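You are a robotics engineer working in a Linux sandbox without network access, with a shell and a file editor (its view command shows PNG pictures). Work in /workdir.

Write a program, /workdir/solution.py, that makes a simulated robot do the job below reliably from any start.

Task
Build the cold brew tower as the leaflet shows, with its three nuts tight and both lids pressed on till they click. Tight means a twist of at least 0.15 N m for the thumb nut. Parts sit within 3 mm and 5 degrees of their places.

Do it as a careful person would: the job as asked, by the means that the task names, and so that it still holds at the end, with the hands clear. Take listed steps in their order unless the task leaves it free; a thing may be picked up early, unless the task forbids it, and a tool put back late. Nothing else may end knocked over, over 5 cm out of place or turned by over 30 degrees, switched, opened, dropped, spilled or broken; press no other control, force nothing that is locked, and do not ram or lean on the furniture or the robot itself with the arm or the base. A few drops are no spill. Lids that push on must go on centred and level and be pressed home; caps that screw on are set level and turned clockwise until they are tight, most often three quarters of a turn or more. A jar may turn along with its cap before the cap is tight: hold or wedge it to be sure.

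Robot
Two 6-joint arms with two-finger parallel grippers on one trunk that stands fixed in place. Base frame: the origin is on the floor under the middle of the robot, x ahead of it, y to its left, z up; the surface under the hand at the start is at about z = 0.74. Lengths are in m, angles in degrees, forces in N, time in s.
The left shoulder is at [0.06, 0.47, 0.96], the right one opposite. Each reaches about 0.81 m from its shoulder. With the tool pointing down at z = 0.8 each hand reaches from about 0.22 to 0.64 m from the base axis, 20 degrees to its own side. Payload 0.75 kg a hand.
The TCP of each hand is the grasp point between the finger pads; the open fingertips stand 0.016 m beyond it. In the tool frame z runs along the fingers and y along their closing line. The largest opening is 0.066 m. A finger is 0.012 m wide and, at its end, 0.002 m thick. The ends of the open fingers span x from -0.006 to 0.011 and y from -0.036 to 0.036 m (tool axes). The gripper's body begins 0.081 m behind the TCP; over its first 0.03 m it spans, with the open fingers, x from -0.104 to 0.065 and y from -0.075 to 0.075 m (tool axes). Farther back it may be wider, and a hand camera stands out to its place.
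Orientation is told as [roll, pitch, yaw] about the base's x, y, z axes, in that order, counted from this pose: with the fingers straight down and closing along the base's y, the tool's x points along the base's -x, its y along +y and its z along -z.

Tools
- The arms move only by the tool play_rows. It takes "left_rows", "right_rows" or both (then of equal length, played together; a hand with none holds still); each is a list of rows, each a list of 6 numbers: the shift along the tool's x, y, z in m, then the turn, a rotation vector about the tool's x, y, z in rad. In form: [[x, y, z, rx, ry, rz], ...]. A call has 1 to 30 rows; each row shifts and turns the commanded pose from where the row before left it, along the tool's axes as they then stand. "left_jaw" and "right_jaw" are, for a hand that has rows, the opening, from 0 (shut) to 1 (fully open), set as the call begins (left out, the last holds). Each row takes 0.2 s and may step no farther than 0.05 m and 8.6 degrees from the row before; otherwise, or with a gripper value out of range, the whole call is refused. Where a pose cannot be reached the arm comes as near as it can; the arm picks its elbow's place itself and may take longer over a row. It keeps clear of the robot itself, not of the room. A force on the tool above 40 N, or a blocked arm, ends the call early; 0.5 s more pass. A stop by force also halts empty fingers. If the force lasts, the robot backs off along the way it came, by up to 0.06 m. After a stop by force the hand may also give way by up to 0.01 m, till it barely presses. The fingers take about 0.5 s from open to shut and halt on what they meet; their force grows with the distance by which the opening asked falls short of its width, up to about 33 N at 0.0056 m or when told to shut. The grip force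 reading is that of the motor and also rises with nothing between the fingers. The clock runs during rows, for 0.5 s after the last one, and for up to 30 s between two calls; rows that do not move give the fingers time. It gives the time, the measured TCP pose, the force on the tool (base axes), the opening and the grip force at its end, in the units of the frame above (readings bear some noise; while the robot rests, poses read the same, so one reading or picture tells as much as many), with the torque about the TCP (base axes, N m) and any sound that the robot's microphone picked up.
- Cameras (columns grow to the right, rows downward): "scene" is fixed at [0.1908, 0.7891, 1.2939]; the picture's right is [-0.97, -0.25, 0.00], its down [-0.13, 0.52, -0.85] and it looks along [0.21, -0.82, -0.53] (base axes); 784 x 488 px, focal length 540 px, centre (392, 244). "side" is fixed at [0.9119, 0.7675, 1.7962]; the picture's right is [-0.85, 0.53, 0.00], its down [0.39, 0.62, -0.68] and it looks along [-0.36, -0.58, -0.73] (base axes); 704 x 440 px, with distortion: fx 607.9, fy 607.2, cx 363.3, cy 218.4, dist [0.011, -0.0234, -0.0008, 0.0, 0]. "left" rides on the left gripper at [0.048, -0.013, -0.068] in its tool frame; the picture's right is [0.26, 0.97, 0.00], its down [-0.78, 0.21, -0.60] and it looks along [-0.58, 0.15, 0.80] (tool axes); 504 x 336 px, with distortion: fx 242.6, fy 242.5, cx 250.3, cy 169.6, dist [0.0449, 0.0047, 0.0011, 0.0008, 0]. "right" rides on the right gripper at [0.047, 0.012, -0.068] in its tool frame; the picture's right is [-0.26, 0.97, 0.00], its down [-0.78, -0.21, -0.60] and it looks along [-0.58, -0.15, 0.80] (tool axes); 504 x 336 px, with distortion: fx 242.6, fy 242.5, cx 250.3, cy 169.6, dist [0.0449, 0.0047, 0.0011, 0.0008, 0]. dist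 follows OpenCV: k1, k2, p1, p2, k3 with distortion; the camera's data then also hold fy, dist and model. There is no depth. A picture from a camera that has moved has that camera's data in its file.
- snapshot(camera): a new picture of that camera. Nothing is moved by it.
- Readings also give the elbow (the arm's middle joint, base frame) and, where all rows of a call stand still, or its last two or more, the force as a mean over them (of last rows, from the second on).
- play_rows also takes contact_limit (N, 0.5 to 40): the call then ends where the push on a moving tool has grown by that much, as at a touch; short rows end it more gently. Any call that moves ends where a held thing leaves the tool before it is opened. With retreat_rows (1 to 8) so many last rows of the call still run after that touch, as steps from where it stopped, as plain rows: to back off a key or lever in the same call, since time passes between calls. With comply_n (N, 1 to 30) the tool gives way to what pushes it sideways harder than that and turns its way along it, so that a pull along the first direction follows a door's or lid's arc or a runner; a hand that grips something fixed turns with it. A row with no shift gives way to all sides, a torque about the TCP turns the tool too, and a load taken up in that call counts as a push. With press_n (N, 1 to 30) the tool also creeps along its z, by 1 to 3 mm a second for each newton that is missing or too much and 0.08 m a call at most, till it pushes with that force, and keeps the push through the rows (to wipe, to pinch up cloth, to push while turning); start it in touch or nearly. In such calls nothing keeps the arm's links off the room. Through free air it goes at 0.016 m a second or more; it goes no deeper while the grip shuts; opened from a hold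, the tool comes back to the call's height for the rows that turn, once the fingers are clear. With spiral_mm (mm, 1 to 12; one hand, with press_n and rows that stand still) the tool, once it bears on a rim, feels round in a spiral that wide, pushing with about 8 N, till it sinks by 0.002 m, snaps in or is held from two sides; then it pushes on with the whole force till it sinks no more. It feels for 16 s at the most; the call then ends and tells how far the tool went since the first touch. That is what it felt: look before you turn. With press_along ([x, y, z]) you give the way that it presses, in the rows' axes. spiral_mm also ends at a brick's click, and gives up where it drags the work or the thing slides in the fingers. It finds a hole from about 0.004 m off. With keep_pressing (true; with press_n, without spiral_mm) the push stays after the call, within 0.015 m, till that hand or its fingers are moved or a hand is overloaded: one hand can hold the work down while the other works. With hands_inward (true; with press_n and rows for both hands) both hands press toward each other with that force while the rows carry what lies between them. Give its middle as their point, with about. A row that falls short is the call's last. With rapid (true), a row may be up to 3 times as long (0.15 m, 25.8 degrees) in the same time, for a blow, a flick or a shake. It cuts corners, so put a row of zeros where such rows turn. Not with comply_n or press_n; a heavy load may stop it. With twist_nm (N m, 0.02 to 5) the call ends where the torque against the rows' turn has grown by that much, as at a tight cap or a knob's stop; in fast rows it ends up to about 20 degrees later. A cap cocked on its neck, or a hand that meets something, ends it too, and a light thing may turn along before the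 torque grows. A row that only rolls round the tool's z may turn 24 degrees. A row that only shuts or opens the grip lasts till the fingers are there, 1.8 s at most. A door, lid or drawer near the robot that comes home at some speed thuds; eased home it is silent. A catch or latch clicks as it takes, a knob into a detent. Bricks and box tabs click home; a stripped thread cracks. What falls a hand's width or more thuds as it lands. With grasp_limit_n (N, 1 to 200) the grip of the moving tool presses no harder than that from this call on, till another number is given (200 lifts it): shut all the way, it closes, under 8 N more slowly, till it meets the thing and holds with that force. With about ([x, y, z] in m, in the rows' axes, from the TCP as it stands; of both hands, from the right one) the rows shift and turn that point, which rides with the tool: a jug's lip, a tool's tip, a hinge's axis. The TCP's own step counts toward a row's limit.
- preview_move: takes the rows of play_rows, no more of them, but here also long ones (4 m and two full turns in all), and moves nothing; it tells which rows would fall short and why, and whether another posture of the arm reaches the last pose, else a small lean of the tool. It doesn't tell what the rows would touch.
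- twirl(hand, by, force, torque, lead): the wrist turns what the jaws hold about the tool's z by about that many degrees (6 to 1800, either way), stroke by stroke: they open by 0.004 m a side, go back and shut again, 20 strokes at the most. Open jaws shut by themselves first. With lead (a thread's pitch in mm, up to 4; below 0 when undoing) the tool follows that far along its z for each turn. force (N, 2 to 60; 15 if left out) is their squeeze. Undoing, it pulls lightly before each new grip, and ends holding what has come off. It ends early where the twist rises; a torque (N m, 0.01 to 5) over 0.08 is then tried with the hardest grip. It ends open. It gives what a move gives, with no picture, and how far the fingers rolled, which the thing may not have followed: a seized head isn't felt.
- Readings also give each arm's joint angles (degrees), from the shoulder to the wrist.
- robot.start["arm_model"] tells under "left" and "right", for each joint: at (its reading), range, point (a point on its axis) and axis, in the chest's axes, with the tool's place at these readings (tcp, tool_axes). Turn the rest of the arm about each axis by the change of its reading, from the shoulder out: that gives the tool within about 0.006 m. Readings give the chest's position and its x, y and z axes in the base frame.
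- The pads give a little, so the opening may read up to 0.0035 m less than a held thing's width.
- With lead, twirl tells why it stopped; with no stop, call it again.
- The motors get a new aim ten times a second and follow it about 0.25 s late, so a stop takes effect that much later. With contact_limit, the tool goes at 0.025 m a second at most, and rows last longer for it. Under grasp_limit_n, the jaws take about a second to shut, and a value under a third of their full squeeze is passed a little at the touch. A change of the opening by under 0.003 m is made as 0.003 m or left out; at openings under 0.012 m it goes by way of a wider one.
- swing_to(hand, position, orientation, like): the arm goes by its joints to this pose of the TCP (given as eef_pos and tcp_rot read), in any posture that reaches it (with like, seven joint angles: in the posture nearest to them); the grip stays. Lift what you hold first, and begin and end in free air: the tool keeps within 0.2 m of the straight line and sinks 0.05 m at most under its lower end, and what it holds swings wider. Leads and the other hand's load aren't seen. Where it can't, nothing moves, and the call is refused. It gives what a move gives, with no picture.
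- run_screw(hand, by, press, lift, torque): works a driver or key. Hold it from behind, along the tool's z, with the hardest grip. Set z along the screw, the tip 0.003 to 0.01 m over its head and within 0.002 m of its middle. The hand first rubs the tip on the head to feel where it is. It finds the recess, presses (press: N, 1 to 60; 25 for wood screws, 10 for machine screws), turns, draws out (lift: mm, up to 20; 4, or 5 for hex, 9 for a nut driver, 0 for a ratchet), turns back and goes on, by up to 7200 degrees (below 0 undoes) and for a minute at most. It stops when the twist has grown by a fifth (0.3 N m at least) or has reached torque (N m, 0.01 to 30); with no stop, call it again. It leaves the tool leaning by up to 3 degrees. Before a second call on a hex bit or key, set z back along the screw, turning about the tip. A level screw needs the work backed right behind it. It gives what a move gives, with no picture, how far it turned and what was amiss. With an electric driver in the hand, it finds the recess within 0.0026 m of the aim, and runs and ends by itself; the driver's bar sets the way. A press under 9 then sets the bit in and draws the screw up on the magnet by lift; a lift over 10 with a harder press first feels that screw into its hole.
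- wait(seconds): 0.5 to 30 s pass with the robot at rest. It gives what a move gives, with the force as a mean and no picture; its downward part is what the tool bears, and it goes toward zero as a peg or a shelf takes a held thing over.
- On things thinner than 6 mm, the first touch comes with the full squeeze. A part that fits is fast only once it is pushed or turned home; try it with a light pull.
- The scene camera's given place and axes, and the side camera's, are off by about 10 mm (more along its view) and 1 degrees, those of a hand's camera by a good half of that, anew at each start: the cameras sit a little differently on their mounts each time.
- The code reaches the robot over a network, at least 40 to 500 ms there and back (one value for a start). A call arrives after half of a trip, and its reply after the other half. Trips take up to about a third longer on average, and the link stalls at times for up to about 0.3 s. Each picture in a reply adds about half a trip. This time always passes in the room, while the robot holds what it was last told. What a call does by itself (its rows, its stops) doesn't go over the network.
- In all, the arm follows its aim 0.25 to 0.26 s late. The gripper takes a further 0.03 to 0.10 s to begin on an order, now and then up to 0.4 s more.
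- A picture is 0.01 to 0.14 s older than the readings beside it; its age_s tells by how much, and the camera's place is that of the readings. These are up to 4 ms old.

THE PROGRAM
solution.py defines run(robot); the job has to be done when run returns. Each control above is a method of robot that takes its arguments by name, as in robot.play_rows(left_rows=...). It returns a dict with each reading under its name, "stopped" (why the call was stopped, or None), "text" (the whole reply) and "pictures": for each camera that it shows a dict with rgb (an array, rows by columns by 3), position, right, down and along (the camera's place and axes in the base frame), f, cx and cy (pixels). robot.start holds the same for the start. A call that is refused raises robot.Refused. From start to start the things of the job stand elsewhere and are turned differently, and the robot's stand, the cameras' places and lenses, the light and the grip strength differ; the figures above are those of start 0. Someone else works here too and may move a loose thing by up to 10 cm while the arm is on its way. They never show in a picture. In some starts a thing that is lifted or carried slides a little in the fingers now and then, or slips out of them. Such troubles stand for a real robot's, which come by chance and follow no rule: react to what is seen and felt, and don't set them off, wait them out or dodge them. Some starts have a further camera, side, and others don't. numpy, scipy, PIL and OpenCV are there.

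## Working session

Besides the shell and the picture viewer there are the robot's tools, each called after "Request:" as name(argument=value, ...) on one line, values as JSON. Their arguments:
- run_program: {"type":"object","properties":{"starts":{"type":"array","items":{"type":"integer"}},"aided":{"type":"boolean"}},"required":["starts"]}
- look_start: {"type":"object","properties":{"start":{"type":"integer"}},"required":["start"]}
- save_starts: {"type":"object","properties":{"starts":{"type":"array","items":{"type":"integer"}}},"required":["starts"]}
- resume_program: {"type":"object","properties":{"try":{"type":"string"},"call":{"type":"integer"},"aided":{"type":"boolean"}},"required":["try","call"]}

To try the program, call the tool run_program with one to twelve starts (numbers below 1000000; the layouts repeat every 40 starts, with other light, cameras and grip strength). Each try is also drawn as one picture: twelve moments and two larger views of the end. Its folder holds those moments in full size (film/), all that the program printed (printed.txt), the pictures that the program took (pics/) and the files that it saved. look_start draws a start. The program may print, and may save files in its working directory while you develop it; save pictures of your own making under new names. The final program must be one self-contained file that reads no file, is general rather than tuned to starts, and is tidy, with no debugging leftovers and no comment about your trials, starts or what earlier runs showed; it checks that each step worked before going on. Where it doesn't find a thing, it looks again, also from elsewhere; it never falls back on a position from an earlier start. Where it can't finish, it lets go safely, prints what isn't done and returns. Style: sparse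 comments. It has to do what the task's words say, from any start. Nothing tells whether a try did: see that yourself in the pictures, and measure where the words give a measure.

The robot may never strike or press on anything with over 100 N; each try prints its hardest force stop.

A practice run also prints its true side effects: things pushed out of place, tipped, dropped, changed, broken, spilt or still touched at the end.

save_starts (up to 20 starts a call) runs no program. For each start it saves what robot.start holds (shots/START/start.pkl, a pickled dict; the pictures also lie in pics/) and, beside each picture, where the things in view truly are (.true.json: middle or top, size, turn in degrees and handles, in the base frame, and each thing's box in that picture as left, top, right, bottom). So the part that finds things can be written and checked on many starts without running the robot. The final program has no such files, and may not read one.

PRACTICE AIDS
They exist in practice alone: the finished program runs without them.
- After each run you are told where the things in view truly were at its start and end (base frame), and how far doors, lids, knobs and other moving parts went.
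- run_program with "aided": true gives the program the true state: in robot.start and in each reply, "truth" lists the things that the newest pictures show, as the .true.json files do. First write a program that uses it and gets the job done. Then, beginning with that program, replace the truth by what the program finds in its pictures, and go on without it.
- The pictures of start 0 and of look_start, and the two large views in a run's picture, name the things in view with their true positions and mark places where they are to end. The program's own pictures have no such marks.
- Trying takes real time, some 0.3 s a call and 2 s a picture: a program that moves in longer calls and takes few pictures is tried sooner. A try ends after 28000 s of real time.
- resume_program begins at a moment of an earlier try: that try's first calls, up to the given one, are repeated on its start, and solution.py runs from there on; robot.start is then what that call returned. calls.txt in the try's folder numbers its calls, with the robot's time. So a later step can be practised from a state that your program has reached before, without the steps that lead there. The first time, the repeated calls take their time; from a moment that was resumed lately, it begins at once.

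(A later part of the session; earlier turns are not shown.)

```bash
cd /workdir; sed -n 1,290p src/k_tower.py
```

```text
# ---------------------------------------------------------------- the tower

Step = collections.namedtuple("Step", "name mate place entry")


def step(name, mate, height, entry, where=(0, 0, 0)):
    """A part's foot ends at a height in its mate's frame; they first meet when it is higher by entry. Both in mm."""
    return Step(name, mate, where + height * MM * UP, entry * MM)


LEAFLET = [step("coaster", "base", 16.3, 4), step("beaker", "coaster", 9.3, 3.7), step("brown lid", "beaker", 52, 8),
           *(step("sleeve", "base", 20, 215, post) for post in POSTS), step("shelf", "base", 115, 120),
           step("cup", "shelf", -12.3, 20.3), step("filter", "cup", 23, 41),
           *(step("sleeve", "base", 123, 112, post) for post in POSTS), step("shelf", "base", 218, 17),
           *(step("nut", "base", 231.5, 3.5, post) for post in POSTS),
           step("tank", "shelf", -8, 16), step("pale lid", "tank", 64, 8), step("needle", "pale lid", -58.3, 74.5)]
IN_TOWER = np.array([MM, MM, MM, 0.5 * DEG, 0.5 * DEG, DEG])
AS_BUILT = np.array([2 * MM, 2 * MM, MM, 0.15 * DEG, 0.15 * DEG, 1.5 * DEG])
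LOOSELY = np.array([MM, MM, 0.5 * MM, 0, 0, 0])
FINGERTIP = np.array([8.5, 0, 16]) * MM
ROD_TIP = turned([(0, 3, 190, 235)], [(2.3, 235)])
NUT_TRAVEL, PITCH, TIGHT = 5.5 * MM, MM, 0.22


def touching(arm, tilt, tip):
    """The pose in the tool of a level face that the fingertips touch."""
    return seat_in(arm, Grip(0, 0, 0, 0, 0, 0), tilt, tip)


class Builder(Hands):
    """The leaflet's steps."""

    def mate(self, step):
        return [part for part in self.built if part.name == step.mate][-1]

    def target(self, step):
        return self.mate(step).pose @ frame(None, step.place)

    def whole(self):
        base = self.built[0]
        solid = [part.shape.at(carry(inverse(base.seat), part.place)) for part in self.built[1:] if not part.shape.glass]
        return Thing("tower", base.seat, sum(solid, base.shape), self.built)

    def entrance(self, step):
        """A stand-in for what a part meets as it goes in."""
        mate = self.mate(step)
        if step.mate != "base" or step.name == "coaster":
            return Thing(mate.name, mate.seat, covers=[mate])
        tips = [ROD_TIP.at(post) for post in POSTS if step.name == "shelf" or norm((post - step.place)[:2]) < MM]
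        return Thing("rods", mate.seat, sum(tips[1:], tips[0]), [mate])

    def refit_tower(self, views, scale=1):
        """Moves all that is built onto the first arm's views, and each view onto it; tells whether they show it."""
        for view in views:
            view.locate()
        whole, things = self.whole(), [thing for thing in self.things if not thing.astray]
        others = [view for view in views if view.arm is not views[0].arm]
        undo = remember([*self.built, *views])
        was = whole.seat  #D
        tower = Play(whole, AS_BUILT * [scale, scale, 1, 1, 1, scale], [whole, *self.built])
        plays = [tower, Play(whole, BETWEEN_ARMS, others), *(Play(whole, PER_VIEW, [view]) for view in views)]
        for play, own in zip(plays, ([view for view in views if view not in others], others, *([view] for view in views))):
            seek([play], [whole], own, things)
        found, sought = refine(plays, [whole], views, things)
        say('tower', round(share_of(found, sought), 2), (found / np.maximum(sought, 1))[0], sought[0], (whole.place - was[:3, 3]) * 1000, np.degrees(to_rotvec(whole.seat[:3, :3] @ was[:3, :3].T)), round(np.degrees(lean(whole.seat)), 2), 'arms', plays[1].used[:3] * 2.5); keep('tower', views, [whole], self)  #D
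        if found.sum() < 0.45 * sought.sum():
            undo()
        return found.sum() > 0.45 * sought.sum() - 15

    def confirm_tower(self, views):
        if not self.refit_tower(views):
            raise Trouble("the tower isn't where it was")

    def find_tower(self):
        base = self.built[0]
        if len(self.built) == 1:
            return self.inspect(base)
        views = []
        for arm in self.arms:
            self.park(arm.partner)
            views += self.watch(arm, base, 1, (45, 60))
        if not any([self.refit_tower(views, scale) for scale in (6, 2, 1)]):
            raise Trouble("the tower isn't where it was")

    def ways_to_post(self, arm, grip, poses, post):
        """Marks and tool poses for holding a post while the base goes through some poses, the best first."""
        base, start, spaces, options = self.built[0], self.built[0].seat, [], []
        for base.seat in (poses[0], poses[-1]):
            spaces.append(self.space(arm, width=grip.opening, other=len(poses) == 1))
        base.seat = start
        for tilt, swing in itertools.product(grip.tilts, range(-60, 61, 10)):
            places = carry(poses, post[None])[:, 0]
            tools = frame(turn(2, bearing(places[0] - SHOULDER[arm.hand]) + swing * DEG), places) @ inverse(seat_in(arm, grip, tilt))
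            path = trace(arm.hand, [tools[0] @ frame(None, -0.04 * UP), *tools])
            if path is not None:
                ends = (way_down(space, tool, 0.0).mark for space, tool in zip(spaces, tools[[0, -1]]))
                options.append((min(comfort(path), *ends) - abs(swing) / 400, tools))
        return max(options, key=lambda option: option[0], default=(0, None))

    def hold_post(self, arm, grip, tool):
        base = self.built[0]
        tool = inverse(base.seat) @ tool
        arm.jaws(grip.opening)
        self.travel(arm, joints(arm.hand, base.seat @ tool @ frame(None, -0.04 * UP)))
        self.confirm_tower([arm.look()])
        arm.way_out = -0.05 * UP
        arm.line(base.seat @ tool, 0.05)
        arm.settle(base.seat @ tool, 1.2 * MM, 2)
        arm.jaws(0, grip.force)
        say('post', arm.hand, arm.width * 1000)  #D
        if abs(arm.width - grip.width) > 4 * MM:
            raise Trouble("the post wasn't caught")

    def leave_post(self, arm, grip):
        arm.jaws(grip.opening)
        self.back_out(arm)

    def stand(self):
        """Slides the base to where both arms reach over it, with a rod towards each shoulder."""
        base = self.built[0]
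        for _ in range(5):
            self.inspect(base)
            spots = [spot for spot in self.free_spots(0.088, self.built)
                     if self.room_at(np.linspace(base.place, spot, 12)[2:], self.built).min() > 0.08] + [base.place]
            spot = min(spots, key=lambda spot: np.abs(spot[:2] - [0.335, -0.02]).sum())
            yaw = wrap(bearing(base.seat[:, 0]), 120 * DEG)
            base.seat = frame(turn(2, yaw), base.place)
            say('stand', base.place * 1000, round(np.degrees(yaw), 1), 'to', spot * 1000)  #D
            if norm((spot - base.place)[:2]) < 0.012 and abs(yaw) < 8 * DEG:
                return
            self.slide(frame(None, [*spot[:2], base.place[2]]))
        raise Trouble("the base doesn't go where it is wanted")

    def slide(self, target):
        """Draws the base along by a rod in each hand, or with one hand if the other can't reach."""
        base, grip = self.built[0], grips(0, 58, 6, 26, 200, range(45, 76, 10))[0]
        poses = np.concatenate([[base.seat], blend(base.seat, target, 24)])
        plans = {arm: self.ways_to_post(arm, grip, poses, post) for arm, post in zip(self.arms, POSTS[1:])}
        say('slide', [round(p[0], 2) for p in plans.values()])  #D
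        plans = {arm: tools for arm, (mark, tools) in plans.items() if mark > 0.25}
        if not plans:
            raise Trouble("the base is out of reach")
        for arm, tools in plans.items():
            self.hold_post(arm, grip, base.seat @ inverse(poses[0]) @ tools[0])
        next(iter(plans)).send(*(arm.orders(trace(arm.hand, tools[1:], arm.q)) for arm, tools in plans.items()))
        base.seat = target
        for arm in plans:
            self.leave_post(arm, grip)

    def bring(self, arm, step):
        """Holds the load just over where it enters its mate; gives points round that entry."""
        load, watcher, way = arm.load, arm.partner, None
        for _ in range(3):
            way = self.way_in(arm, self.target(step))
            say('bring', round(way.mark, 2), None if way.path is None else np.degrees(way.path[[0, -1]]).round().tolist())  #D
            if way.mark < 0.08:
                break
            self.travel(arm, way.path[0])
            arm.ahead, view, planned = list(forward(arm.hand, way.path)), arm.look(), way.mark
            self.regard(arm, [view])
            zone = carry(self.target(step), np.vstack([circle(min(load.shape.radius, 0.055), 8) + (step.entry + z) * UP
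                                                       for z in (-0.01, 0.02)]))
            if watcher.width < 0.06:
                watcher.jaws(FULLY_OPEN)
            if step.entry + 0.01 < self.rise_over(zone.mean(0) - step.entry * UP):
                views = self.views_from(watcher, self.viewpoints(watcher, zone, 1 + (planned < 0.9), (45, 60), (0.2, 0.26)))
                self.confirm_tower([view, *views])
            way = self.way_in(arm, self.target(step), way.tool)
            if way.mark > max(0.05, min(0.5 * planned, 0.25)):
                arm.line(shifted(way.tool, (load.place[2] - self.target(step)[2, 3]) * UP))
                arm.line(shifted(way.tool, (step.entry + 0.012) * UP))
                return zone
        raise Trouble(f"no way to bring the {load.name} in")

    def gauge(self, arm, step, postures):
        """Puts the tower where this arm's load would meet it, by views of both; tells whether they can be made out."""
        others, own = self.views_from(arm.partner, postures), arm.look()
        return self.relate(arm, step, own, others)

    def relate(self, arm, step, own, others):
        load, views, things = arm.load, [own, *others], [thing for thing in self.things if not thing.astray]
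        plays = self.regard(arm, own, others)
        whole, entrance, undo = self.whole(), self.entrance(step), remember(self.built)
        was, foot = whole.seat, load.seat  #D
        tower, local = Play(whole, AS_BUILT * [1.3, 1.3, 2, 1, 1, 1], [whole, entrance, *self.built]), Play(entrance, LOOSELY)
        seek([tower], [whole], others or views, things)
        for play in plays[2:]:
            seek([play], [load, whole], play.members, things, [0.6])
        seek([local], [entrance], views, things, [0.7])
        found, sought = refine([*plays, tower, local], [load, entrance, whole], views, things, [1, 1, 0.3])
        say('gauge', *(f'{f.sum():.0f}/{s.sum():.0f}' for f, s in zip(found, sought)), (found[2] / np.maximum(sought[2], 1)), 'tower', (whole.place - was[:3, 3]) * 1000, np.degrees(to_rotvec(whole.seat[:3, :3] @ was[:3, :3].T)), 'local', local.used[:3], 'foot', (inverse(foot) @ load.seat)[:3, 3] * 1000); keep('gauge', views, [load, self.mate(step)], self)  #D
        if not plays or share_of(found[2], sought[2]) < 0.4:
            undo()
            return False
        miss = entrance.place - self.mate(step).place
        for part in self.built:
            part.seat = shifted(part.seat, miss)
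        return True

    def astray_by(self, part, step):
        """How far a part is beside and above its place, and how much it leans."""
        off = inverse(self.target(step)) @ part.pose
        return norm(off[:2, 3]), off[2, 3], lean(off)

    def snapped(self):
        return any("snap" in arm.heard for arm in self.arms)

    def insert(self, arm, step):
        """Feels the held part into its mate; whenever it stands on the rim, it is measured afresh and aimed a little aside."""
        load, watcher, zone = arm.load, arm.partner, None
        depth, inside = max(step.entry - 0.007, -1.5 * MM), max(step.entry - 4 * MM, step.entry / 2) + 0.02 * (step.entry == 0)
        for attempt in range(20):
            if zone is None or attempt % 4 == 0:
                zone = self.bring(arm, step) if zone is None else zone
                postures = self.viewpoints(watcher, zone, 2, (50, 65, 80), (0.15, 0.19, 0.24, 0.3), [load, self.mate(step)])
            self.gauge(arm, step, postures)
            way = self.way_in(arm, self.target(step), arm.pose)
            say('off', (load.place - self.target(step)[:3, 3]) * 1000, round(np.degrees(apart(arm.pose, way.tool)[1]), 1), round(way.mark, 2))  #D
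            if way.mark < 0.02:
                self.get_clear(arm)
                zone = None
                continue
            tool = shifted(way.tool, np.clip(0.2 * (attempt - 2), 0, 1.2) * MM * heading(2.4 * attempt))
            if apart(arm.pose, tool)[1] > 2 * DEG:
                arm.line(shifted(tool, (step.entry + 0.008) * UP), 0.04)
            arm.settle(shifted(tool, (step.entry + 0.004) * UP), 0.5 * MM, 6, load.seat[:3, 3])
            was = load.place - self.target(step)[:3, 3]  #D
            arm.line(shifted(tool, depth * UP), 0.025)
            say('probed', was * 1000, (load.place - self.target(step)[:3, 3] - step.entry * UP) * 1000, arm.force)  #D
            if self.astray_by(load, step)[1] < inside + 2 * MM:
                self.gauge(arm, step, sorted(postures, key=lambda q: np.abs(q - watcher.q).max())[:1 + (step.entry < 0.006)])
            beside, above, slant = self.astray_by(load, step)
            say('in?', np.array([beside * 1000, (above - step.entry) * 1000, np.degrees(slant)]))  #D
            if beside < 4 * MM and above < inside and slant < 3.5 * DEG or self.snapped():
                return
            arm.line(shifted(tool, (step.entry + 0.01) * UP), 0.04)
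        raise Trouble(f"the {step.name} doesn't go in")

    def lower(self, arm, step):
        """Lowers the load in stages, and eases it where it sticks."""
        load = arm.load
        for _ in range(3):
            goal = aligned(arm.pose, load, self.target(step))
            for height in spaced(max(self.astray_by(load, step)[1], -MM), -1.5 * MM, 0.04)[1:]:
                arm.line(shifted(goal, height * UP), 0.04)
                say('lower', round(height * 1000), (load.place - self.target(step)[:3, 3] - height * UP) * 1000, arm.force)  #D
                if self.astray_by(load, step)[1] > height + 7 * MM:
                    break
            if self.astray_by(load, step)[1] < 6 * MM or self.snapped():
                return
            arm.line(shifted(arm.pose, 3 * MM * UP), 0.025)
            self.gauge(arm, step, self.viewpoints(arm.partner, surface(load), 2, (50, 65, 80), (0.19, 0.24, 0.3), [load]))

    def sits(self, arm, part, step, play=3 * MM):
        """Looks whether a part that was let go is in its place."""
        slants, views = (20, 40, 55) if part.name == "filter" else (45, 60, 75), []
        part.astray = False
        for watcher, count in ((arm.partner, 1), (arm, 1), (arm, 2)):
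            views += self.watch(watcher, part, count, slants)
            if watcher is arm:
                self.confirm_tower(views)
                part.seat = self.target(step)
                share, count = fit(part, views, self.things, IN_TOWER * [2, 2, 2, 4, 4, 1])
                beside, above, slant = self.astray_by(part, step)
                off = inverse(self.target(step)) @ part.pose; say('CHECK', part.name, round(share, 2), count, off[:3, 3] * 1000, np.degrees(off[:2, 2])); keep('check', views, [part, self.mate(step)], self)  #D
                seen = share > (0.28 if part.shape.glass else 0.45)
                if seen and beside < (3.3 if step.name == "coaster" else 4.5) * MM and above < play and slant < 3 * DEG:
                    shift = (part.place - self.target(step)[:3, 3]) * [1, 1, 0]
                    part.seat = shifted(self.target(step), shift * min(1, 1.5 * MM / (beside + 1e-9)))
                    return True
        part.astray = not seen
        return False

    def placed(self, step):
        """The part of a step, if it already sits in its place."""
        for part in self.loose(step.name):
            if self.astray_by(part, step)[0] < 0.012 and (self.sits(self.nearest_arm(part.place), part, step) or self.snapped()):
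                return part

    def add(self, step):
        part = self.placed(step)
        if not part:
            arm = self.fetch(step.name, self.target(step))
            part = arm.load
            self.insert(arm, step)
            self.lower(arm, step)
            self.let_go(arm, self.start_thread(arm, part) if step.name == "nut" else ())
            if not self.sits(arm, part, step):
```

```bash
cd /workdir; sed -n 290,540p src/k_tower.py; cat dev/harness.py dev/full.py dev/mk.sh dev/r1.py dev/r2.py
```

```text
            if not self.sits(arm, part, step):
                raise Trouble(f"the {part.name} isn't in its place")
        self.built.append(part)

    def pushes(self, step):
        """The ways to push the coaster home between two rods: mark, arm, direction from the base, first and last pose."""
        base = self.built[0]
        for arm, tilt, gap in itertools.product(self.arms, np.radians([45, 52]), np.radians([60, 180, 300])):
            seat = touching(arm, tilt, np.array([-2, 0, 16]) * MM) @ frame(None, [0.025, 0, -0.014])
            end = frame(turn(2, gap + np.pi), step.place) @ inverse(seat)
            start, space = shifted(end, 0.063 * heading(gap)), self.space(arm, self.loose("coaster"), width=0.016, other=False)
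            mark = min(way_down(space, base.pose @ end, 0).mark, way_down(space, base.pose @ start, 0.07).mark)
            yield mark, arm, heading(gap), start, end

    def push(self, arm, start, end):
        base = self.built[0]
        self.park(arm.partner)
        arm.jaws(0.016)
        self.travel(arm, joints(arm.hand, shifted(base.pose @ start, 0.05 * UP)))
        self.confirm_tower([arm.look()])
        arm.line(base.pose @ start)
        arm.settle(base.pose @ start, 0.8 * MM, 3)
        arm.way_out = (inverse(end) @ start)[:3, 3]
        arm.line(base.pose @ end, 0.025)
        self.back_out(arm)
        arm.line(shifted(arm.pose, 0.05 * UP))

    def lay_coaster(self, step):
        """The open hand doesn't pass between the rods, so the coaster is set on the plate and pushed into its recess."""
        self.stand()
        coaster = next((part for part in self.loose("coaster") if not part.astray and self.astray_by(part, step)[0] < 0.065), None)
        if not coaster:
            side = max(self.pushes(step), key=lambda push: push[0] + 0.3 * (push[1] is self.right))[2]
            beside = Step("coaster", "base", 0.048 * side + 0.02 * UP, 0)
            arm = self.fetch("coaster", self.target(beside))
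            coaster = arm.load
            self.insert(arm, beside)
            self.let_go(arm)
        for _ in range(3):
            off = carry(inverse(self.target(step)), coaster.place)
            _, arm, _, start, end = max(self.pushes(step), key=lambda push: (
                push[0] > 0.25, round(push[2] @ off, 6), push[0] + 0.3 * (push[1] is self.right)))
            self.push(arm, start, end)
            coaster.seat = self.target(step)
            if self.sits(arm, coaster, step):
                return self.built.append(coaster)
            if coaster.astray:
                break
        raise Trouble("the coaster isn't in its place")

    def press(self, step):
        """Presses a lid home with the fingertips, harder and harder till it snaps."""
        lid, ways = self.built[-1], []
        top = lid.pose @ frame(None, lid.shape.height * UP)
        for arm, tilt in itertools.product(self.arms, np.radians([0, 9, 11, 13, 20, 30, 45, 60])):
            space = self.space(arm, [lid], width=0.022, other=False)
            way = best_way(space, top, touching(arm, tilt, FINGERTIP), self.rise_over(top[:3, 3]))
            ways.append((min(way.mark, 0.5) + 0.5 * np.cos(tilt) + 0.05 * way.mark, way, arm))
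        _, way, arm = max(ways, key=lambda entry: entry[0])
        say('press', arm.hand, round(way.mark, 2), round(np.degrees(np.arccos(-way.tool[2, 2]))))  #D
        self.park(arm.partner)
        arm.jaws(0.022)
        self.travel(arm, way.path[0])
        arm.line(shifted(way.tool, 0.008 * UP))
        arm.settle(shifted(way.tool, 0.005 * UP), 0.8 * MM, 4)
        for force in range(3, 37, 3):
            arm.bear(shifted(way.tool, -MM * UP), FINGERTIP + arm.fingers, force)
            say('force', force, (carry(arm.pose, FINGERTIP) - carry(way.tool, FINGERTIP)) * 1000, arm.force, arm.heard)  #D
            if self.snapped() or norm(arm.force) > 34:
                break
        arm.line(shifted(way.tool, 0.01 * UP), 0.03)
        self.get_clear(arm)

    def close(self, step):
        self.add(step)
        try:
            if not self.snapped():
                self.press(step)
        finally:
            lid = self.built.pop()
        if not self.snapped():
            raise Trouble(f"the {lid.name} doesn't snap on")
        self.built.append(lid)

    def swing_round(self, arm, tool, axis, way, space, most):
        """The joints' path as far as the tool can go round an upright axis, one way or the other."""
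        path, back = [joints(arm.hand, tool, arm.q if arm.load else None)], shifted(tool, -axis)
        while path[0] is not None and 5 * len(path) <= most:
            q = joints(arm.hand, shifted(frame(turn(2, way * 5 * DEG * len(path))) @ back, axis), path[-1])
            if q is None or comfort(q[None]) < 0.4 or len(path) % 3 == 0 and space.clearance(q) < 0.008:
                break
            path.append(q)
        return path

    def start_thread(self, arm, nut):
        """Turns a nut that was just set on; gives the way back."""
        space = self.space(arm, self.built, load=False)
        tool = shifted(aligned(arm.pose, nut, frame(None, nut.place)), -1.5 * MM * UP)
        path = self.swing_round(arm, tool, nut.place, -1, space, 120)
        say('start thread', 5 * len(path) - 5)  #D
        arm.follow(path, 0.12)
        return path[::-1]

    def stroke_for(self, nut):
        """The arm that can turn a nut farthest, and its tool's poses through a stroke, as seen from the nut."""
        options = []
        for arm, tilt in itertools.product(self.arms, np.radians([0, 4, 8, 12, 16, 22, 30, 40])):
            tool = frame(turn(2, bearing(nut.place - SHOULDER[arm.hand]))) @ inverse(seat_in(arm, GRIPS["nut"][0], tilt))
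            space = self.space(arm, self.built, width=0.04, other=False)
            back, on = (5 * len(self.swing_round(arm, shifted(tool, nut.place), nut.place, way, space, 105)) - 10 for way in (1, -1))
            angles = np.radians(np.arange(back, -on - 1, -5))
            options.append((back + on - 3 * tilt / DEG if min(back, on) >= 0 else -999, arm,
                            frame(turn(2, angles), np.outer(angles - back * DEG, UP) * PITCH / (2 * np.pi)) @ tool))
        mark, arm, stroke = max(options, key=lambda option: option[0])
        if len(stroke) < 8:
            raise Trouble("no way to turn the nut")
        return arm, stroke

    def twist(self, arm, nut, stroke):
        """One stroke with the hardest grip; tells whether it was ended by the nut's resistance."""
        arm.settle(shifted(stroke[0], nut.place), 1.2 * MM, 1, PAD)
        arm.jaws(0)
        if abs(arm.width - GRIPS["nut"][0].width) > 4 * MM:
            raise Trouble("the nut wasn't caught")
        stopped = False
        try:
            arm.follow(trace(arm.hand, shifted(stroke, nut.place - 0.5 * MM * UP), arm.q), rest=0, twist_nm=TIGHT)
        except Halted as halt:
            stopped = "torque" in str(halt)
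            if "force" in str(halt) and not stopped:
                raise
        say('turn', round(np.degrees(apart(arm.pose, stroke[0])[1])), 'of', 5 * len(stroke) - 5, stopped, 'h', round((nut.place[2] - self.built[0].place[2]) * 1000, 1), 'tz', round(-arm.torque @ arm.pose[:3, 2], 3), round(arm.width * 1000, 1), arm.force, arm.heard)  #D
        arm.jaws(0.04)
        return stopped

    def keep_track(self, nut, view, slack):
        """Measures a nut on its rod; the tower is taken to have moved only as far as the slack doesn't explain."""
        was = nut.seat
        if fit(nut, [view], self.things, np.repeat([2 * MM, 0], 3))[0] < 0.4:
            nut.seat = was
            raise Trouble("the nut can't be made out")
        aside = (nut.place - was[:3, 3]) * [1, 1, 0]
        say('nut seen', aside * 1000)  #D
        nut.seat = shifted(nut.seat, -aside)
        for part in self.built:
            part.seat = shifted(part.seat, aside * max(0, 1 - slack / (norm(aside) + 1e-9)))

    def screw(self, step):
        """Turns a nut down in strokes, while the other hand holds a post, till it resists twice running."""
        nut, base, grip = self.built[-1], self.built[0], grips(0, 70, 18, 36, 15, range(55, 81, 5))[0]
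        arm, stroke = self.stroke_for(nut)
        helper, middle, stops = arm.partner, len(stroke) // 2, 0

        def swing_to(index):
            here = np.argmin([apart(arm.pose, pose)[1] for pose in stroke])
            arm.follow(trace(arm.hand, shifted(stroke[spaced(here, index, 1).round().astype(int)], nut.place), arm.q))

        self.park(arm)
        posts = [post for post in POSTS if norm((post - step.place)[:2]) > 0.01]
        mark, tools = max((self.ways_to_post(helper, grip, base.seat[None], post) for post in posts), key=lambda way: way[0])
        say('screw', arm.hand, round(np.degrees(np.arccos(-stroke[0][2, 2]))), 5 * len(stroke), 'hold', round(mark, 2))  #D
        if mark < 0.1:
            raise Trouble("no way to hold the tower")
        self.hold_post(helper, grip, tools[0])
        arm.jaws(0.04)
        self.travel(arm, joints(arm.hand, shifted(stroke[middle], nut.place + 0.03 * UP)))
        arm.line(shifted(stroke[middle], nut.place), 0.04)
        for strokes in range(2 + 9 * 72 // len(stroke)):
            swing_to(0)
            self.keep_track(nut, arm.look(), 2 * MM * bool(strokes))
            stops = (stops + 1) * self.twist(arm, nut, stroke)
            if stops == 2:
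                break
        swing_to(middle)
        self.get_clear(arm)
        self.leave_post(helper, grip)
        self.find_tower()
        if not self.sits(arm, nut, step._replace(place=step.place - NUT_TRAVEL * UP), 2 * MM) or stops < 2:
            raise Trouble("the nut doesn't get tight")

    def recover(self):
        """Frees and empties the hands."""
        self.unseen = []
        for arm in self.arms:
            if not arm.load and arm.width < 0.03:
                arm.jaws(arm.width + 0.016)
            self.get_clear(arm)
        for arm in self.arms:
            if not arm.load:
                self.park(arm)
        for arm in self.arms:
            if arm.load:
                self.regard(arm, [arm.look()])
                self.set_down(arm, self.places_for(arm.load))

    def persist(self, action, *arguments):
        """Does something, and after a mishap sets things right and does it again."""
        for attempt in range(7):
            try:
                if attempt:
                    self.recover()
                    if self.built:
                        self.find_tower()
                return action(*arguments)
            except Exception as error:
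                say('TROUBLE', repr(error) if isinstance(error, Trouble) else _tb.format_exc())  #D
                trouble = error
        raise Trouble(trouble)

    def carry_out(self, step):
        for arm in self.arms:
            arm.heard = ""
        self.persist({"coaster": self.lay_coaster, "brown lid": self.close, "pale lid": self.close}.get(step.name, self.add), step)
        if step.name == "nut":
            self.persist(self.screw, step)

    def finish(self):
        for _ in range(3):
            try:
                self.recover()
                for arm in self.arms:
                    self.park(arm)
                return
            except Exception as error:
                print(f"While clearing the hands: {error}")


def run(robot):
    builder, steps = Builder(robot), list(LEAFLET)
    try:
        builder.wake()
        builder.persist(builder.calibrate)
        builder.persist(builder.prepare)
        while steps:
            checkpoint(builder, str(len(LEAFLET) - len(steps))); say('=====', steps[0].name)  #D
            builder.carry_out(steps[0])
            steps.pop(0)
        print("The tower is built.")
    except Exception as error:
        print(f"Stopped: {error}. Not done: {', '.join(step.name for step in steps)}.")
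    builder.finish()


# ================================================================ DEV HARNESS (not in the final program)
import sys as _sys, types as _types, pickle as _pickle, time as _time, traceback as _tb, os as _os
np.set_printoptions(precision=2, suppress=True, linewidth=200)
_mod = _sys.modules.setdefault('sol', _types.ModuleType('sol'))
def _register():
    for _k, _v in list(globals().items()):
        if isinstance(_v, type) and _v.__module__ in (globals().get('__name__'), 'builtins', 'sol') and _k[0] != '_' and _v.__name__ == _k:
            try: _v.__module__ = 'sol'; setattr(_mod, _k, _v)
            except TypeError: pass
class Rec:
    def __init__(s, robot):
        s.r = robot; s.start = robot.start; s.Refused = getattr(robot, 'Refused', Exception); s.n = 0; s.log = []; s.t = robot.start.get('time', 0); s.truth = robot.start.get('truth')
    def __getattr__(s, name):
        if name.startswith('__'): raise AttributeError(name)
        f = getattr(s.r, name)
        def call(**kw):
            s.n += 1
            try: o = f(**kw)
            except Exception as e:
                say('REFUSED', name, repr(e)[:300]); raise
            s.t = o.get('time', s.t)
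            if 'truth' in o: s.truth = o['truth']
            s.log.append((s.n, name, kw, {k: v for k, v in o.items() if k not in ('pictures', 'text')}))
            odd = {k: v for k, v in o.items() if v is not None and name != 'snapshot' and k not in ('text', 'time', 'pictures', 'truth', 'taken', 'taken ', 'chest position', 'chest axes', 'stops so far', 'truth') and not k.startswith(('left_', 'right_')) and 'joints allow' not in k}
            if odd: say('ODD', name, str(odd)[:260])
            return o
        return call
    def __reduce__(s): return (type(None), ())
MAX_TROUBLE, MAX_REAL, T0 = 6, 9000, _time.time()
REC = None; LINES = []; KEEP = []
def say(*a):
    LINES.append(f"[{REC.n if REC else 0} {REC.t if REC else 0:.0f} {_time.time() - T0:.0f}] " + ' '.join(str(x) for x in a))
    if REC and a and a[0] == 'TROUBLE' and sum(' TROUBLE ' in l for l in LINES) > MAX_TROUBLE or REC and _time.time() - T0 > MAX_REAL and a[0] != 'real' and not str(a[0]).startswith('Traceback'): raise KeyboardInterrupt('dev cap')
    if not REC: print(LINES[-1])
    elif len(LINES) % 10 == 0: open('say.txt', 'w').write('\n'.join(LINES) + '\n')
def save(name, obj):
    _register(); _pickle.dump(obj, open(name + '.pkl', 'wb'))
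def harnessed(fn):
    def run(robot):
        global REC
        REC = Rec(robot); t = _time.time()
        try: fn(REC)
        except BaseException: say(_tb.format_exc()); print(_tb.format_exc()[-300:])
        finally:
            say('real', round(_time.time() - t), 'cpu', round(_time.process_time()))
            open('say.txt', 'w').write('\n'.join(LINES) + '\n'); save('calls', REC.log); save('keep', KEEP); print(LINES[-1])
    return run
def keep(tag, views, things, b):
    if not things or not views: return
    KEEP.append((len(LINES), tag, [(v.arm.hand, _png(v), v.pose, v.tools, v.widths) for v in views],
                 [(t.name, t.seat, t.holder and t.holder.hand, t.shape if t.name == 'tower' else None) for t in things],
                 [(t.name, t.seat, t.holder and t.holder.hand) for t in b.things if t not in things], REC and REC.truth))
def restore(robot, path, n=0):
    _register()
    b = _pickle.load(open(path, 'rb')); robot.n = getattr(b, 'call_no', n)
    for a in b.arms: a.robot = robot; a.__dict__.setdefault('way_out', None)
    for t in b.things: t.shape = SHAPES[t.name]
    return b
def checkpoint(b, name):
    b.call_no = REC.n; say('CHECKPOINT', name); save('cp_' + name, b)
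    open('say.txt', 'w').write('\n'.join(LINES) + '\n')
def dump_stock(b, views, spots):
    for v in views: v.__dict__.pop('tones', None)
    if b.built: save(f'stock{REC.n}', (b, views, spots, REC.truth))
def start_no(): return int(_os.getcwd().split('start')[-1])
def _png(v):
    if not hasattr(v, 'png'): v.png = cv2.imencode('.jpg', v.rgb, [cv2.IMWRITE_JPEG_QUALITY, 97, cv2.IMWRITE_JPEG_SAMPLING_FACTOR, cv2.IMWRITE_JPEG_SAMPLING_FACTOR_444])[1]
    return v.png
run = harnessed(run)
#!/bin/sh
cd /workdir; (cat src/*.py dev/harness.py; for f in "$@"; do cat dev/$f; done) > solution.py; python3 -m py_compile solution.py
def steps_from(path, indices):
    def go(robot):
        b = restore(robot, path)
        for a in b.arms: a.read(robot.start)
        try:
            for i in indices:
                checkpoint(b, str(i)); say('=====', LEAFLET[i].name)
                b.carry_out(LEAFLET[i])
            checkpoint(b, 'end')
        except Exception as e: say('STOPPED', repr(e))
        b.finish()
    return harnessed(go)
run = steps_from('/workdir/runs/021_start4/cp_13.pkl', [13])
```

```bash
cd /workdir; cat dev/ed.py dev/lib.py dev/g1.py dev/g4.sh dev/fake1.py dev/fake2.py dev/s1.py dev/lg.sh
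```

```text
def sub(p,*pairs):
    if isinstance(pairs[0],str): pairs=list(zip(pairs[::2],pairs[1::2]))
    p='/workdir/src/'+p;s=open(p).read()
    for a,b in pairs:
        assert s.count(a)==1,(s.count(a),a)
        s=s.replace(a,b)
    open(p,'w').write(s)
def between(p,a,b,new):
    p='/workdir/src/'+p;s=open(p).read();i=s.index(a);j=s.index(b,i) if b else len(s)
    open(p,'w').write(s[:i]+new+s[j:])
import glob,sys,types,pickle,json,time
_m=sys.modules.setdefault('sol',types.ModuleType('sol'))
for _f in sorted(glob.glob('/workdir/src/*.py'))+['/workdir/dev/harness.py']: exec(compile(open(_f).read(),_f,'exec'),_m.__dict__)
globals().update({k:v for k,v in _m.__dict__.items() if not k.startswith('__')})
sol=_m;_m._register()
sys.path.insert(0,'/workdir/dev')
from mont import mont,gam
def rundir(n): return glob.glob(f'/workdir/runs/{int(n):03d}_*')[0]
def ld(n,name): return pickle.load(open(f'{rundir(n)}/{name}.pkl','rb'))
def upright(v,g=.7): return gam(np.ascontiguousarray(v.rgb[::-1,::-1,::-1]),g)
def ld(n,name,s=None): return pickle.load(open(glob.glob(f'/workdir/runs/{int(n):03d}_start{"*" if s is None else s}')[0]+f'/{name}.pkl','rb'))
def overlay(v,things,around=None,size=320,zoom=None,others=None,g=1):
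    c=around if around is not None else things[0];T=c.seen_in(v);px=v.project(carry(T,c.shape.skin));px=np.clip(px,0,[503,335]);lo,hi=px.min(0),px.max(0)
    S=max(hi-lo)*1.15+10 if zoom is None else zoom;k=size/S;o=(lo+hi)/2-S/2
    im=cv2.warpAffine(np.clip(v.tones,0,255).astype(np.uint8)[...,::-1],np.array([[k,0,-o[0]*k],[0,k,-o[1]*k]]),(size,size),flags=cv2.INTER_CUBIC)
    for t,col in zip(things,itertools.cycle([(0,255,0),(255,0,255),(0,255,255)])):
        P,_=outline(t,v,others or things)
        for p in (v.project(carry(t.seen_in(v),P))-o)*k: cv2.circle(im,(int(p[0]*8),int(p[1]*8)),6,col,-1,cv2.LINE_AA,3)
    return np.ascontiguousarray(im[::-1,::-1])
# offline test of relate() on stored gauge entries
from ks import *
import sys
NAMES={'sleeve':'sleeve','shelf':'shelf','nut':'nut','coaster':'coaster','beaker':'beaker','cup':'cup','filter':'filter','tank':'tank','needle':'needle'}
def setup(r,s,e,L):
    b,K,_=load(r,s); V,T,O=entry(b,e); ld_=T[0]; arm=ld_.holder
    own=[v for v in V if v.arm is arm][0]; others=[v for v in V if v.arm is not arm]
    if others: own.move(others[-1].tools[arm.hand]@inverse(own.tools[arm.hand]))
    arm.reading=joints(arm.hand,own.tools[arm.hand])-arm.offset; arm.load=ld_; arm.partner.load=None
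    b.things=T+O; base=[t for t in b.things if t.name=='base'][0]
    n=sum('=====' in l for l in L[:e[0]])-1
    b.built=[base]
    for st in LEAFLET[:n]:
        tg=b.target(st); b.built.append(min((t for t in b.things if t.name==st.name and t not in b.built and not t.holder),key=lambda t:norm(t.place-tg[:3,3])))
    return b,arm,LEAFLET[n],own,others
def truth_rel(e,name,b):
    tr=e[5] or []; base=[t for t in tr if t['name']=='tower base']
    if not base or name not in NAMES: return None
    c=np.array(base[0]['centre'])-.1175*UP
    me=b.things[0]; mid=carry(me.pose,me.shape.height/2*UP)-b.built[0].place
    cand=[(np.array(t['centre'])-c,t['tilt']) for t in tr if NAMES[name] in t['name']]
    if not cand: return None
    p,tilt=min(cand,key=lambda x:norm(x[0]-mid))
    return p,tilt
def rel(b):
    me=b.things[0]; return carry(me.pose,me.shape.height/2*UP)-b.built[0].place, np.degrees(lean(inverse(b.built[0].seat)@me.pose))
if __name__=='__main__':
    out=[];rng=np.random.default_rng(1)
    sol.keep=lambda *a:0
    for s in sys.argv[1].split(','):
        b,K,L=load('24',s)
        for e in K:
            if e[1]!='gauge' or e[3][0][0] not in sys.argv[2].split(',') and sys.argv[2]!='all': continue
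            b,arm,st,own,others=setup('24',s,e,L); tr=truth_rel(e,st.name,b); old=rel(b); res=[];lines=[]
            sol.say=lambda *a:lines.append(' '.join(map(str,a)))
            undo=remember([*b.things,own,*others]);t0=time.time()
            for k in range(2):
                undo()
                if k:
                    d=frame(turn(2,rng.normal()*DEG),rng.normal(size=3)*[1.5*MM,1.5*MM,MM]); m=b.built[0].seat@d@inverse(b.built[0].seat)
                    for t in b.built: t.seat=m@t.seat
                    arm.load.seat=twisted(arm.load.seat,in_hand(arm.load)@rng.normal(size=6)*.7)
                    m=arm.load.pose@frame(None,rng.normal(size=3)*2*MM)@inverse(arm.load.pose)
                    for v in others: v.move(m)
                ok=b.relate(arm,st,own,others); res.append((ok,*rel(b),arm.load.place-b.target(st)[:3,3]))
            print(s,L[e[0]-1].split()[0],st.name,len(others),[r[0] for r in res],'old',(old[0]-tr[0])*1000 if tr else '','new',(res[0][1]-tr[0])*1000 if tr else '','tilt',tr and tr[1],round(old[1],1),round(res[0][2],1),'rep',(res[0][3]-res[1][3])*1000,round(time.time()-t0,1))
            if len(sys.argv)>3:
                for l in lines[:2]: print('     ',' '.join(l.split()))
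(python3 g1.py 53,54,56,57,58,59,62 ${1:-all} > /tmp/g1a.txt &  python3 g1.py 55,60,61 ${1:-all} > /tmp/g1b.txt; wait); cat /tmp/g1a.txt /tmp/g1b.txt > /tmp/g1.txt; python3 - <<'F'
import re,numpy as np,collections
R=collections.defaultdict(list)
for l in open('/tmp/g1.txt'):
    m=re.match(r'(\d+) \[(\d+) (.*?) (\d) \[(\w+), (\w+)\].*tilt (\S+) (\S+) (\S+) rep \[(.*?)\] (\S+)',l)
    rep=np.array(m[10].split(),float); ok=m[5]==m[6]=='True'
    if ok: R[m[3],m[4]].append((np.hypot(*rep[:2]),abs(rep[2]),float(m[11])))
    tt=float(m[7]) if m[7]!='None' and m[3]!='nut' else float(m[9])
    if not ok or abs(tt-float(m[9]))>1.8 or (m[4]=='2' and np.hypot(*rep[:2])>1.5): print(m[1],m[2],m[3],m[4],m[5][0],m[6][0],'tilt',m[7],m[8],m[9],'rep',rep.round(1))
for k,v in sorted(R.items()):
    v=np.array(v)
    if k[1]=='2': print(k,len(v),np.percentile(v[:,0],[50,80,95]).round(2),np.percentile(v[:,1],[50,80,95]).round(2),v[:,2].mean().round(1))
F
from fake0 import *
class Fake1(Fake):
    turns=0
    def play_rows(s,**kw):
        for h in SHOULDER:
            if h+'_jaw' in kw:
                s.w[h]=kw[h+'_jaw']*.066 or s.next
        o=super().play_rows(**kw)
        if 'twist_nm' in kw:
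            s.turns+=1
            if s.turns>3: o['stopped']='stopped: the torque grew'
        return o
    def reply(s):
        o=super().reply();o['heard']=s.snap
        for h in SHOULDER: o[h+'_wrist_torque']=[0,0,.07]
        return o
    snap=''
def fake(s):
    f=Fake1(s);f.next=.006;R=sol.REC=sol.Rec(f);b=sol.restore(R,f'/workdir/dev/b{s}.pkl')
    for t in b.things: t.astray=False
    for a in b.arms: f.q[a.hand]=a.reading-lag(a.hand,a.reading)[0]
    f.snapshot=lambda camera:{'pictures':{camera:dict(f.start['pictures'][camera],position=[9,9,9])}}
    sol.fit=lambda *a,**k:(.8,200);sol.likeness=lambda *a,**k:1.;sol.keep=lambda *a:0;sol.save=lambda *a:0
    l0=sol.lag;sol.lag=lambda h,q:(l0(h,q)[0],0*l0(h,q)[1])
    t0=sol.Hands.take;h0=sol.Builder.hold_post;p0=sol.Builder.press;c0=sol.Builder.carry_out
    def take(self,arm,thing,grip,*a): f.next=grip.width;return t0(self,arm,thing,grip,*a)
    def hold(self,arm,grip,*a): f.next=grip.width;h0(self,arm,grip,*a);f.next=.024 if grip.width>.01 else .006;f.turns=0
    def press(self,*a): f.snap='snap';p0(self,*a);f.snap=''
    sol.Hands.take=take;sol.Builder.hold_post=hold;sol.Builder.press=press
    def say(*a):
        if a[0] in SHOW: print(f'[{R.n} {f.t:.0f} {time.process_time():.0f}]',*a,flush=True)
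    sol.say=say
    return b
SHOW=('plan','slide','stand','press','TROUBLE','screw','relay','start thread','set down','turn')
if __name__=='__main__':
    b=fake(int(sys.argv[1]))
    for st in LEAFLET: b.carry_out(st)
    b.finish()
from fake1 import *
b=fake(int(sys.argv[1]));n=int(sys.argv[2]);b.stand()
for st in LEAFLET[:n]:
    t=[t for t in b.things if t.name==st.name and t not in b.built][0];t.seat=b.target(st);b.built.append(t)
for st in LEAFLET[n:]: b.carry_out(st)
b.finish()
from ks import *
for s in (53,54,55,59,61):
    b=ld(24,'cp_6',s); st=LEAFLET[6]; tg=b.target(st); print(s,tg[:3,3]*1000,np.degrees(bearing(tg[:,0])).round())
    for arm in b.arms:
        th=[t for t in b.loose('shelf')][0]
        for tilt in (0,10,20,30,35,40,45):
            best=[]
            for grip in grips(42,4,52,66,200,[tilt]):
                there=b.space(arm,[th],width=.059,other=False);here=b.space(arm,[th],width=.066,other=False)
                for spin in range(0,120,4):
                    seat=seat_in(arm,grip,tilt*DEG)@frame(turn(2,spin*DEG))
                    put=best_way(there,tg,seat,b.rise_over(tg[:3,3]),True)
                    if put.mark>0: best.append((round(put.mark,2),round(grip.aside*1000),spin,round(best_way(here,th.pose,seat,.07,True).mark,2),round(min(there.clearance(q) for q in put.path)*1000,1)))
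            best.sort(reverse=True); print('  ',arm.hand[0],tilt,len(best),[tuple(map(float,x)) for x in best[:2]])
#!/bin/sh
# lg.sh RUN START from to [width]
sed 's/np.float64//g; s/array//g' /workdir/runs/0$1_start$2/say.txt | awk -v a=$3 -v b=$4 '/^\[/{n=substr($1,2)+0} {if (n>=a && n<=b) print}' | sed -E 's/^\[([0-9]+) [0-9]+ [0-9]+\]/\1/; s/  +/ /g' | cut -c1-${5:-150}
```

```bash
cd /workdir; for s in 53 54 55 56 57 58 59 60 61 62; do echo "== $s"; grep -E "TROUBLE|=====" runs/024_start$s/say.txt | cut -c1-150 | awk '{printf "%s | ", $0} END {print ""}' | sed 's/=====//g' | cut -c1-1500; done
```

```text
== 53
[93 161 241]  coaster | [196 402 458]  beaker | [247 502 551]  brown lid | [260 534 575] TROUBLE Trouble('the brown lid has moved') | [369 764 795]  sleeve | [421 853 879]  sleeve | [476 951 971]  sleeve | [532 1047 1063]  shelf | [581 1134 1155] TROUBLE Trouble("the tower isn't where it was") | [648 1251 1280] TROUBLE Trouble("the tower isn't where it was") | [722 1379 1421]  cup | [794 1500 1546]  filter | [839 1590 1623]  sleeve | [904 1696 1726]  sleeve | [955 1789 1827]  sleeve | [1020 1897 1944]  shelf | [1054 1967 2000] TROUBLE Trouble("the tower isn't where it was") | [1057 1975 2006] TROUBLE Trouble('no place to set the shelf down') | [1058 1975 2007] TROUBLE Trouble('no place to set the shelf down') | [1059 1975 2008] TROUBLE Trouble('no place to set the shelf down') |     say('TROUBLE', repr(error) if isinstance(error, Trouble) else _tb.format_exc())  #D |     if REC and a and a[0] == 'TROUBLE' and sum(' TROUBLE ' in l for l in LINES) > MAX_TROUBLE or REC and _time.time() - T0 > MAX_REAL and a[0] != 'rea | 
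== 54
[140 267 330]  coaster | [249 487 520]  beaker | [309 596 627]  brown lid | [388 765 798]  sleeve | [531 973 1017]  sleeve | [586 1066 1111]  sleeve | [656 1175 1241]  shelf | [684 1241 1311] TROUBLE Trouble("the tower isn't where it was") | [686 1247 1318] TROUBLE Trouble('no place to set the shelf down') | [687 1247 1319] TROUBLE Trouble('no place to set the shelf down') | [688 1247 1320] TROUBLE Trouble('no place to set the shelf down') | [689 1247 1322] TROUBLE Trouble('no place to set the shelf down') | [690 1247 1323] TROUBLE Trouble('no place to set the shelf down') | [691 1247 1324] TROUBLE Trouble('no place to set the shelf down') |     say('TROUBLE', repr(error) if isinstance(error, Trouble) else _tb.format_exc())  #D |     if REC and a and a[0] == 'TROUBLE' and sum(' TROUBLE ' in l for l in LINES) > MAX_TROUBLE or REC and _time.time() - T0 > MAX_REAL and a[0] != 'rea | 
== 55
[94 200 274]  coaster | [213 524 525]  beaker | [267 654 653]  brown lid | [333 826 807]  sleeve | [386 940 907]  sleeve | [450 1071 1037]  sleeve | [545 1252 1228]  shelf | [616 1395 1383] TROUBLE Trouble("the tower isn't where it was") | [736 1651 1649]  cup | [812 1814 1819]  filter | [863 1920 1901]  sleeve | [939 2076 2055]  sleeve | [987 2180 2152]  sleeve | [1063 2341 2320]  shelf | [1108 2442 2427] TROUBLE Trouble("the tower isn't where it was") | [1198 2628 2620]  nut | [1363 3058 4197]  nut | [1391 3128 4258] TROUBLE Trouble('no way to bring the nut in') | [1552 3536 4890] TROUBLE Trouble('no way to hold the tower') | [1559 3564 4913] TROUBLE Trouble('no way to hold the tower') | [1569 3600 4935] TROUBLE Trouble('no way to hold the tower') | [1575 3622 4952] TROUBLE Trouble('no way to hold the tower') |     say('TROUBLE', repr(error) if isinstance(error, Trouble) else _tb.format_exc())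  #D |     if REC and a and a[0] == 'TROUBLE' and sum(' TROUBLE ' in l for l in LINES) > MAX_TROUBLE or REC and _time.time() - T0 > MAX_REAL and a[0] != 'rea | 
== 56
[117 224 289]  coaster | [301 575 630]  beaker | [392 747 824]  brown lid | [408 781 853] TROUBLE Trouble('the brown lid has moved') | [456 872 926] TROUBLE Trouble("the brown lid wasn't caught") | [479 922 965] TROUBLE Halted('the brown lid has slipped from the fingers') | [583 1130 1159]  sleeve | [636 1214 1254]  sleeve | [675 1276 1312] TROUBLE Trouble("the tower isn't where it was") | [743 1408 1448]  sleeve | [797 1501 1550]  shelf | [891 1651 1763] TROUBLE Halted('the shelf has slipped from the fingers') | [982 1821 1885] TROUBLE Trouble('the shelf is nowhere to be seen') | [1072 1992 2029] TROUBLE Trouble('the shelf is nowhere to be seen') |     say('TROUBLE', repr(error) if isinstance(error, Trouble) else _tb.format_exc())  #D |     if REC and a and a[0] == 'TROUBLE' and sum(' TROUBLE ' in l for l in LINES) > MAX_TROUBLE or REC and _time.time() - T0 > MAX_REAL and a[0] != 'rea | 
== 57
[93 155 244]  coaster | [199 399 451] TROUBLE Trouble("the coaster isn't in its place") | [285 575 573] TROUBLE Trouble('the coaster is nowhere to be seen') | [366 734 696] TROUBLE Trouble('the coaster is nowhere to be seen') | [444 892 810] TROUBLE Trouble('the coaster is nowhere to be seen') | [524 1049 926] TROUBLE Trouble('the coaster is nowhere to be seen') | [609 1211 1039] TROUBLE Trouble('the coaster is nowhere to be seen') | [686 1361 1156] TROUBLE Trouble('the coaster is nowhere to be seen') |     say('TROUBLE', repr(error) if isinstance(error, Trouble) else _tb.format_exc())  #D |     if REC and a and a[0] == 'TROUBLE' and sum(' TROUBLE ' in l for l in LINES) > MAX_TROUBLE or REC and _time.time() - T0 > MAX_REAL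 and a[0] != 'rea | 
== 58
[117 219 294]  coaster | [123 240 348] TROUBLE Trouble('no free way for the left arm') | [409 772 887]  beaker | [463 879 989]  brown lid | [533 1027 1137]  sleeve | [608 1142 1268] TROUBLE Trouble("the sleeve isn't in its place") | [695 1300 1403] TROUBLE Trouble('the sleeve is nowhere to be seen') | [787 1476 1535] TROUBLE Trouble('the sleeve is nowhere to be seen') | [874 1636 1658] TROUBLE Trouble('the sleeve is nowhere to be seen') | [970 1816 1795] TROUBLE Trouble('the sleeve is nowhere to be seen') | [1062 1990 1914] TROUBLE Trouble('the sleeve is nowhere to be seen') |     say('TROUBLE', repr(error) if isinstance(error, Trouble) else _tb.format_exc())  #D |     if REC and a and a[0] == 'TROUBLE' and sum(' TROUBLE ' in l for l in LINES) > MAX_TROUBLE or REC and _time.time() - T0 > MAX_REAL and a[0] != 'rea | 
== 59
[96 172 254]  coaster | [227 480 529]  beaker | [310 652 729]  brown lid | [381 820 898]  sleeve | [427 912 983]  sleeve | [464 981 1044] TROUBLE Trouble("the tower isn't where it was") | [513 1086 1141] TROUBLE Trouble("the tower isn't where it was") | [608 1273 1343] TROUBLE Trouble("the tower isn't where it was") | [616 1301 1362] TROUBLE Trouble("the tower isn't where it was") | [622 1320 1379] TROUBLE Trouble("the tower isn't where it was") | [633 1352 1403]  sleeve | [688 1460 1516]  shelf | [728 1542 1627] TROUBLE Trouble("the tower isn't where it was") | [767 1626 1696] TROUBLE Halted('the shelf has slipped from the fingers') |     say('TROUBLE', repr(error) if isinstance(error, Trouble) else _tb.format_exc())  #D |     if REC and a and a[0] == 'TROUBLE' and sum(' TROUBLE ' in l for l in LINES) > MAX_TROUBLE or REC and _time.time() - T0 > MAX_REAL and a[0] != 'rea | 
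== 60
[115 246 309]  coaster | [226 500 523]  beaker | [279 607 630]  brown lid | [334 739 762]  sleeve | [405 893 911]  sleeve | [455 992 998]  sleeve | [520 1114 1125]  shelf | [549 1185 1202] TROUBLE Trouble("the tower isn't where it was") | [606 1301 1318] TROUBLE Trouble("the tower isn't where it was") | [772 1600 1641]  cup | [825 1712 1759]  filter | [875 1819 1841]  sleeve | [925 1918 1940]  sleeve | [975 2017 2041]  sleeve | [1016 2098 2102] TROUBLE Trouble("the tower isn't where it was") | [1086 2249 2235]  shelf | [1160 2385 2387]  nut | [1383 2875 4215]  nut | [1467 3056 4524] TROUBLE Trouble("the tower isn't where it was") | [1575 3354 5707]  nut | [1746 3783 7317]  tank | [1786 3871 7406] TROUBLE Trouble("the tower isn't where it was") | [1856 4018 7561]  pale lid | [1923 4152 7696] TROUBLE Trouble("the tower isn't where it was") | [1944 4210 7756]  needle | 
== 61
[96 187 260]  coaster | [196 452 480]  beaker | [254 578 605]  brown lid | [326 758 763]  sleeve | [376 858 857]  sleeve | [428 969 962]  sleeve | [477 1069 1065]  shelf | [498 1121 1110] TROUBLE Halted('the shelf has slipped from the fingers') | [537 1208 1184] TROUBLE Halted('the shelf has slipped from the fingers') | [579 1303 1272] TROUBLE Halted('the shelf has slipped from the fingers') | [680 1522 1491]  cup | [734 1635 1599]  filter | [783 1741 1690]  sleeve | [829 1834 1786]  sleeve | [876 1931 1882]  sleeve | [952 2073 2033]  shelf | [1042 2240 2212]  nut | [1196 2630 3469]  nut | [1323 2943 4121] TROUBLE Traceback (most recent call last): | [1344 2990 4161] TROUBLE Traceback (most recent call last): | [1365 3040 4206] TROUBLE Traceback (most recent call last): | [1388 3096 4253] TROUBLE Traceback (most recent call last): |     say('TROUBLE', repr(error) if isinstance(error, Trouble) else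 _tb.format_exc())  #D |     if REC and a and a[0] == 'TROUBLE' and sum(' TROUBLE ' in l for l in LINES) > MAX_TROUBLE or REC and _time.time() - T0 > MAX_REAL and a[0] != 'rea | 
== 62
[119 250 304]  coaster | [240 520 534]  beaker | [306 660 680]  brown lid | [411 925 968]  sleeve | [450 996 1038] TROUBLE Trouble("the tower isn't where it was") | [544 1180 1188] TROUBLE Trouble('the sleeve is nowhere to be seen') | [618 1332 1312] TROUBLE Trouble('the sleeve is nowhere to be seen') | [693 1488 1437] TROUBLE Trouble('the sleeve is nowhere to be seen') | [768 1644 1550] TROUBLE Trouble('the sleeve is nowhere to be seen') | [843 1798 1665] TROUBLE Trouble('the sleeve is nowhere to be seen') | [919 1956 1781] TROUBLE Trouble('the sleeve is nowhere to be seen') |     say('TROUBLE', repr(error) if isinstance(error, Trouble) else _tb.format_exc())  #D |     if REC and a and a[0] == 'TROUBLE' and sum(' TROUBLE ' in l for l in LINES) > MAX_TROUBLE or REC and _time.time() - T0 > MAX_REAL and a[0] != 'rea | 
```

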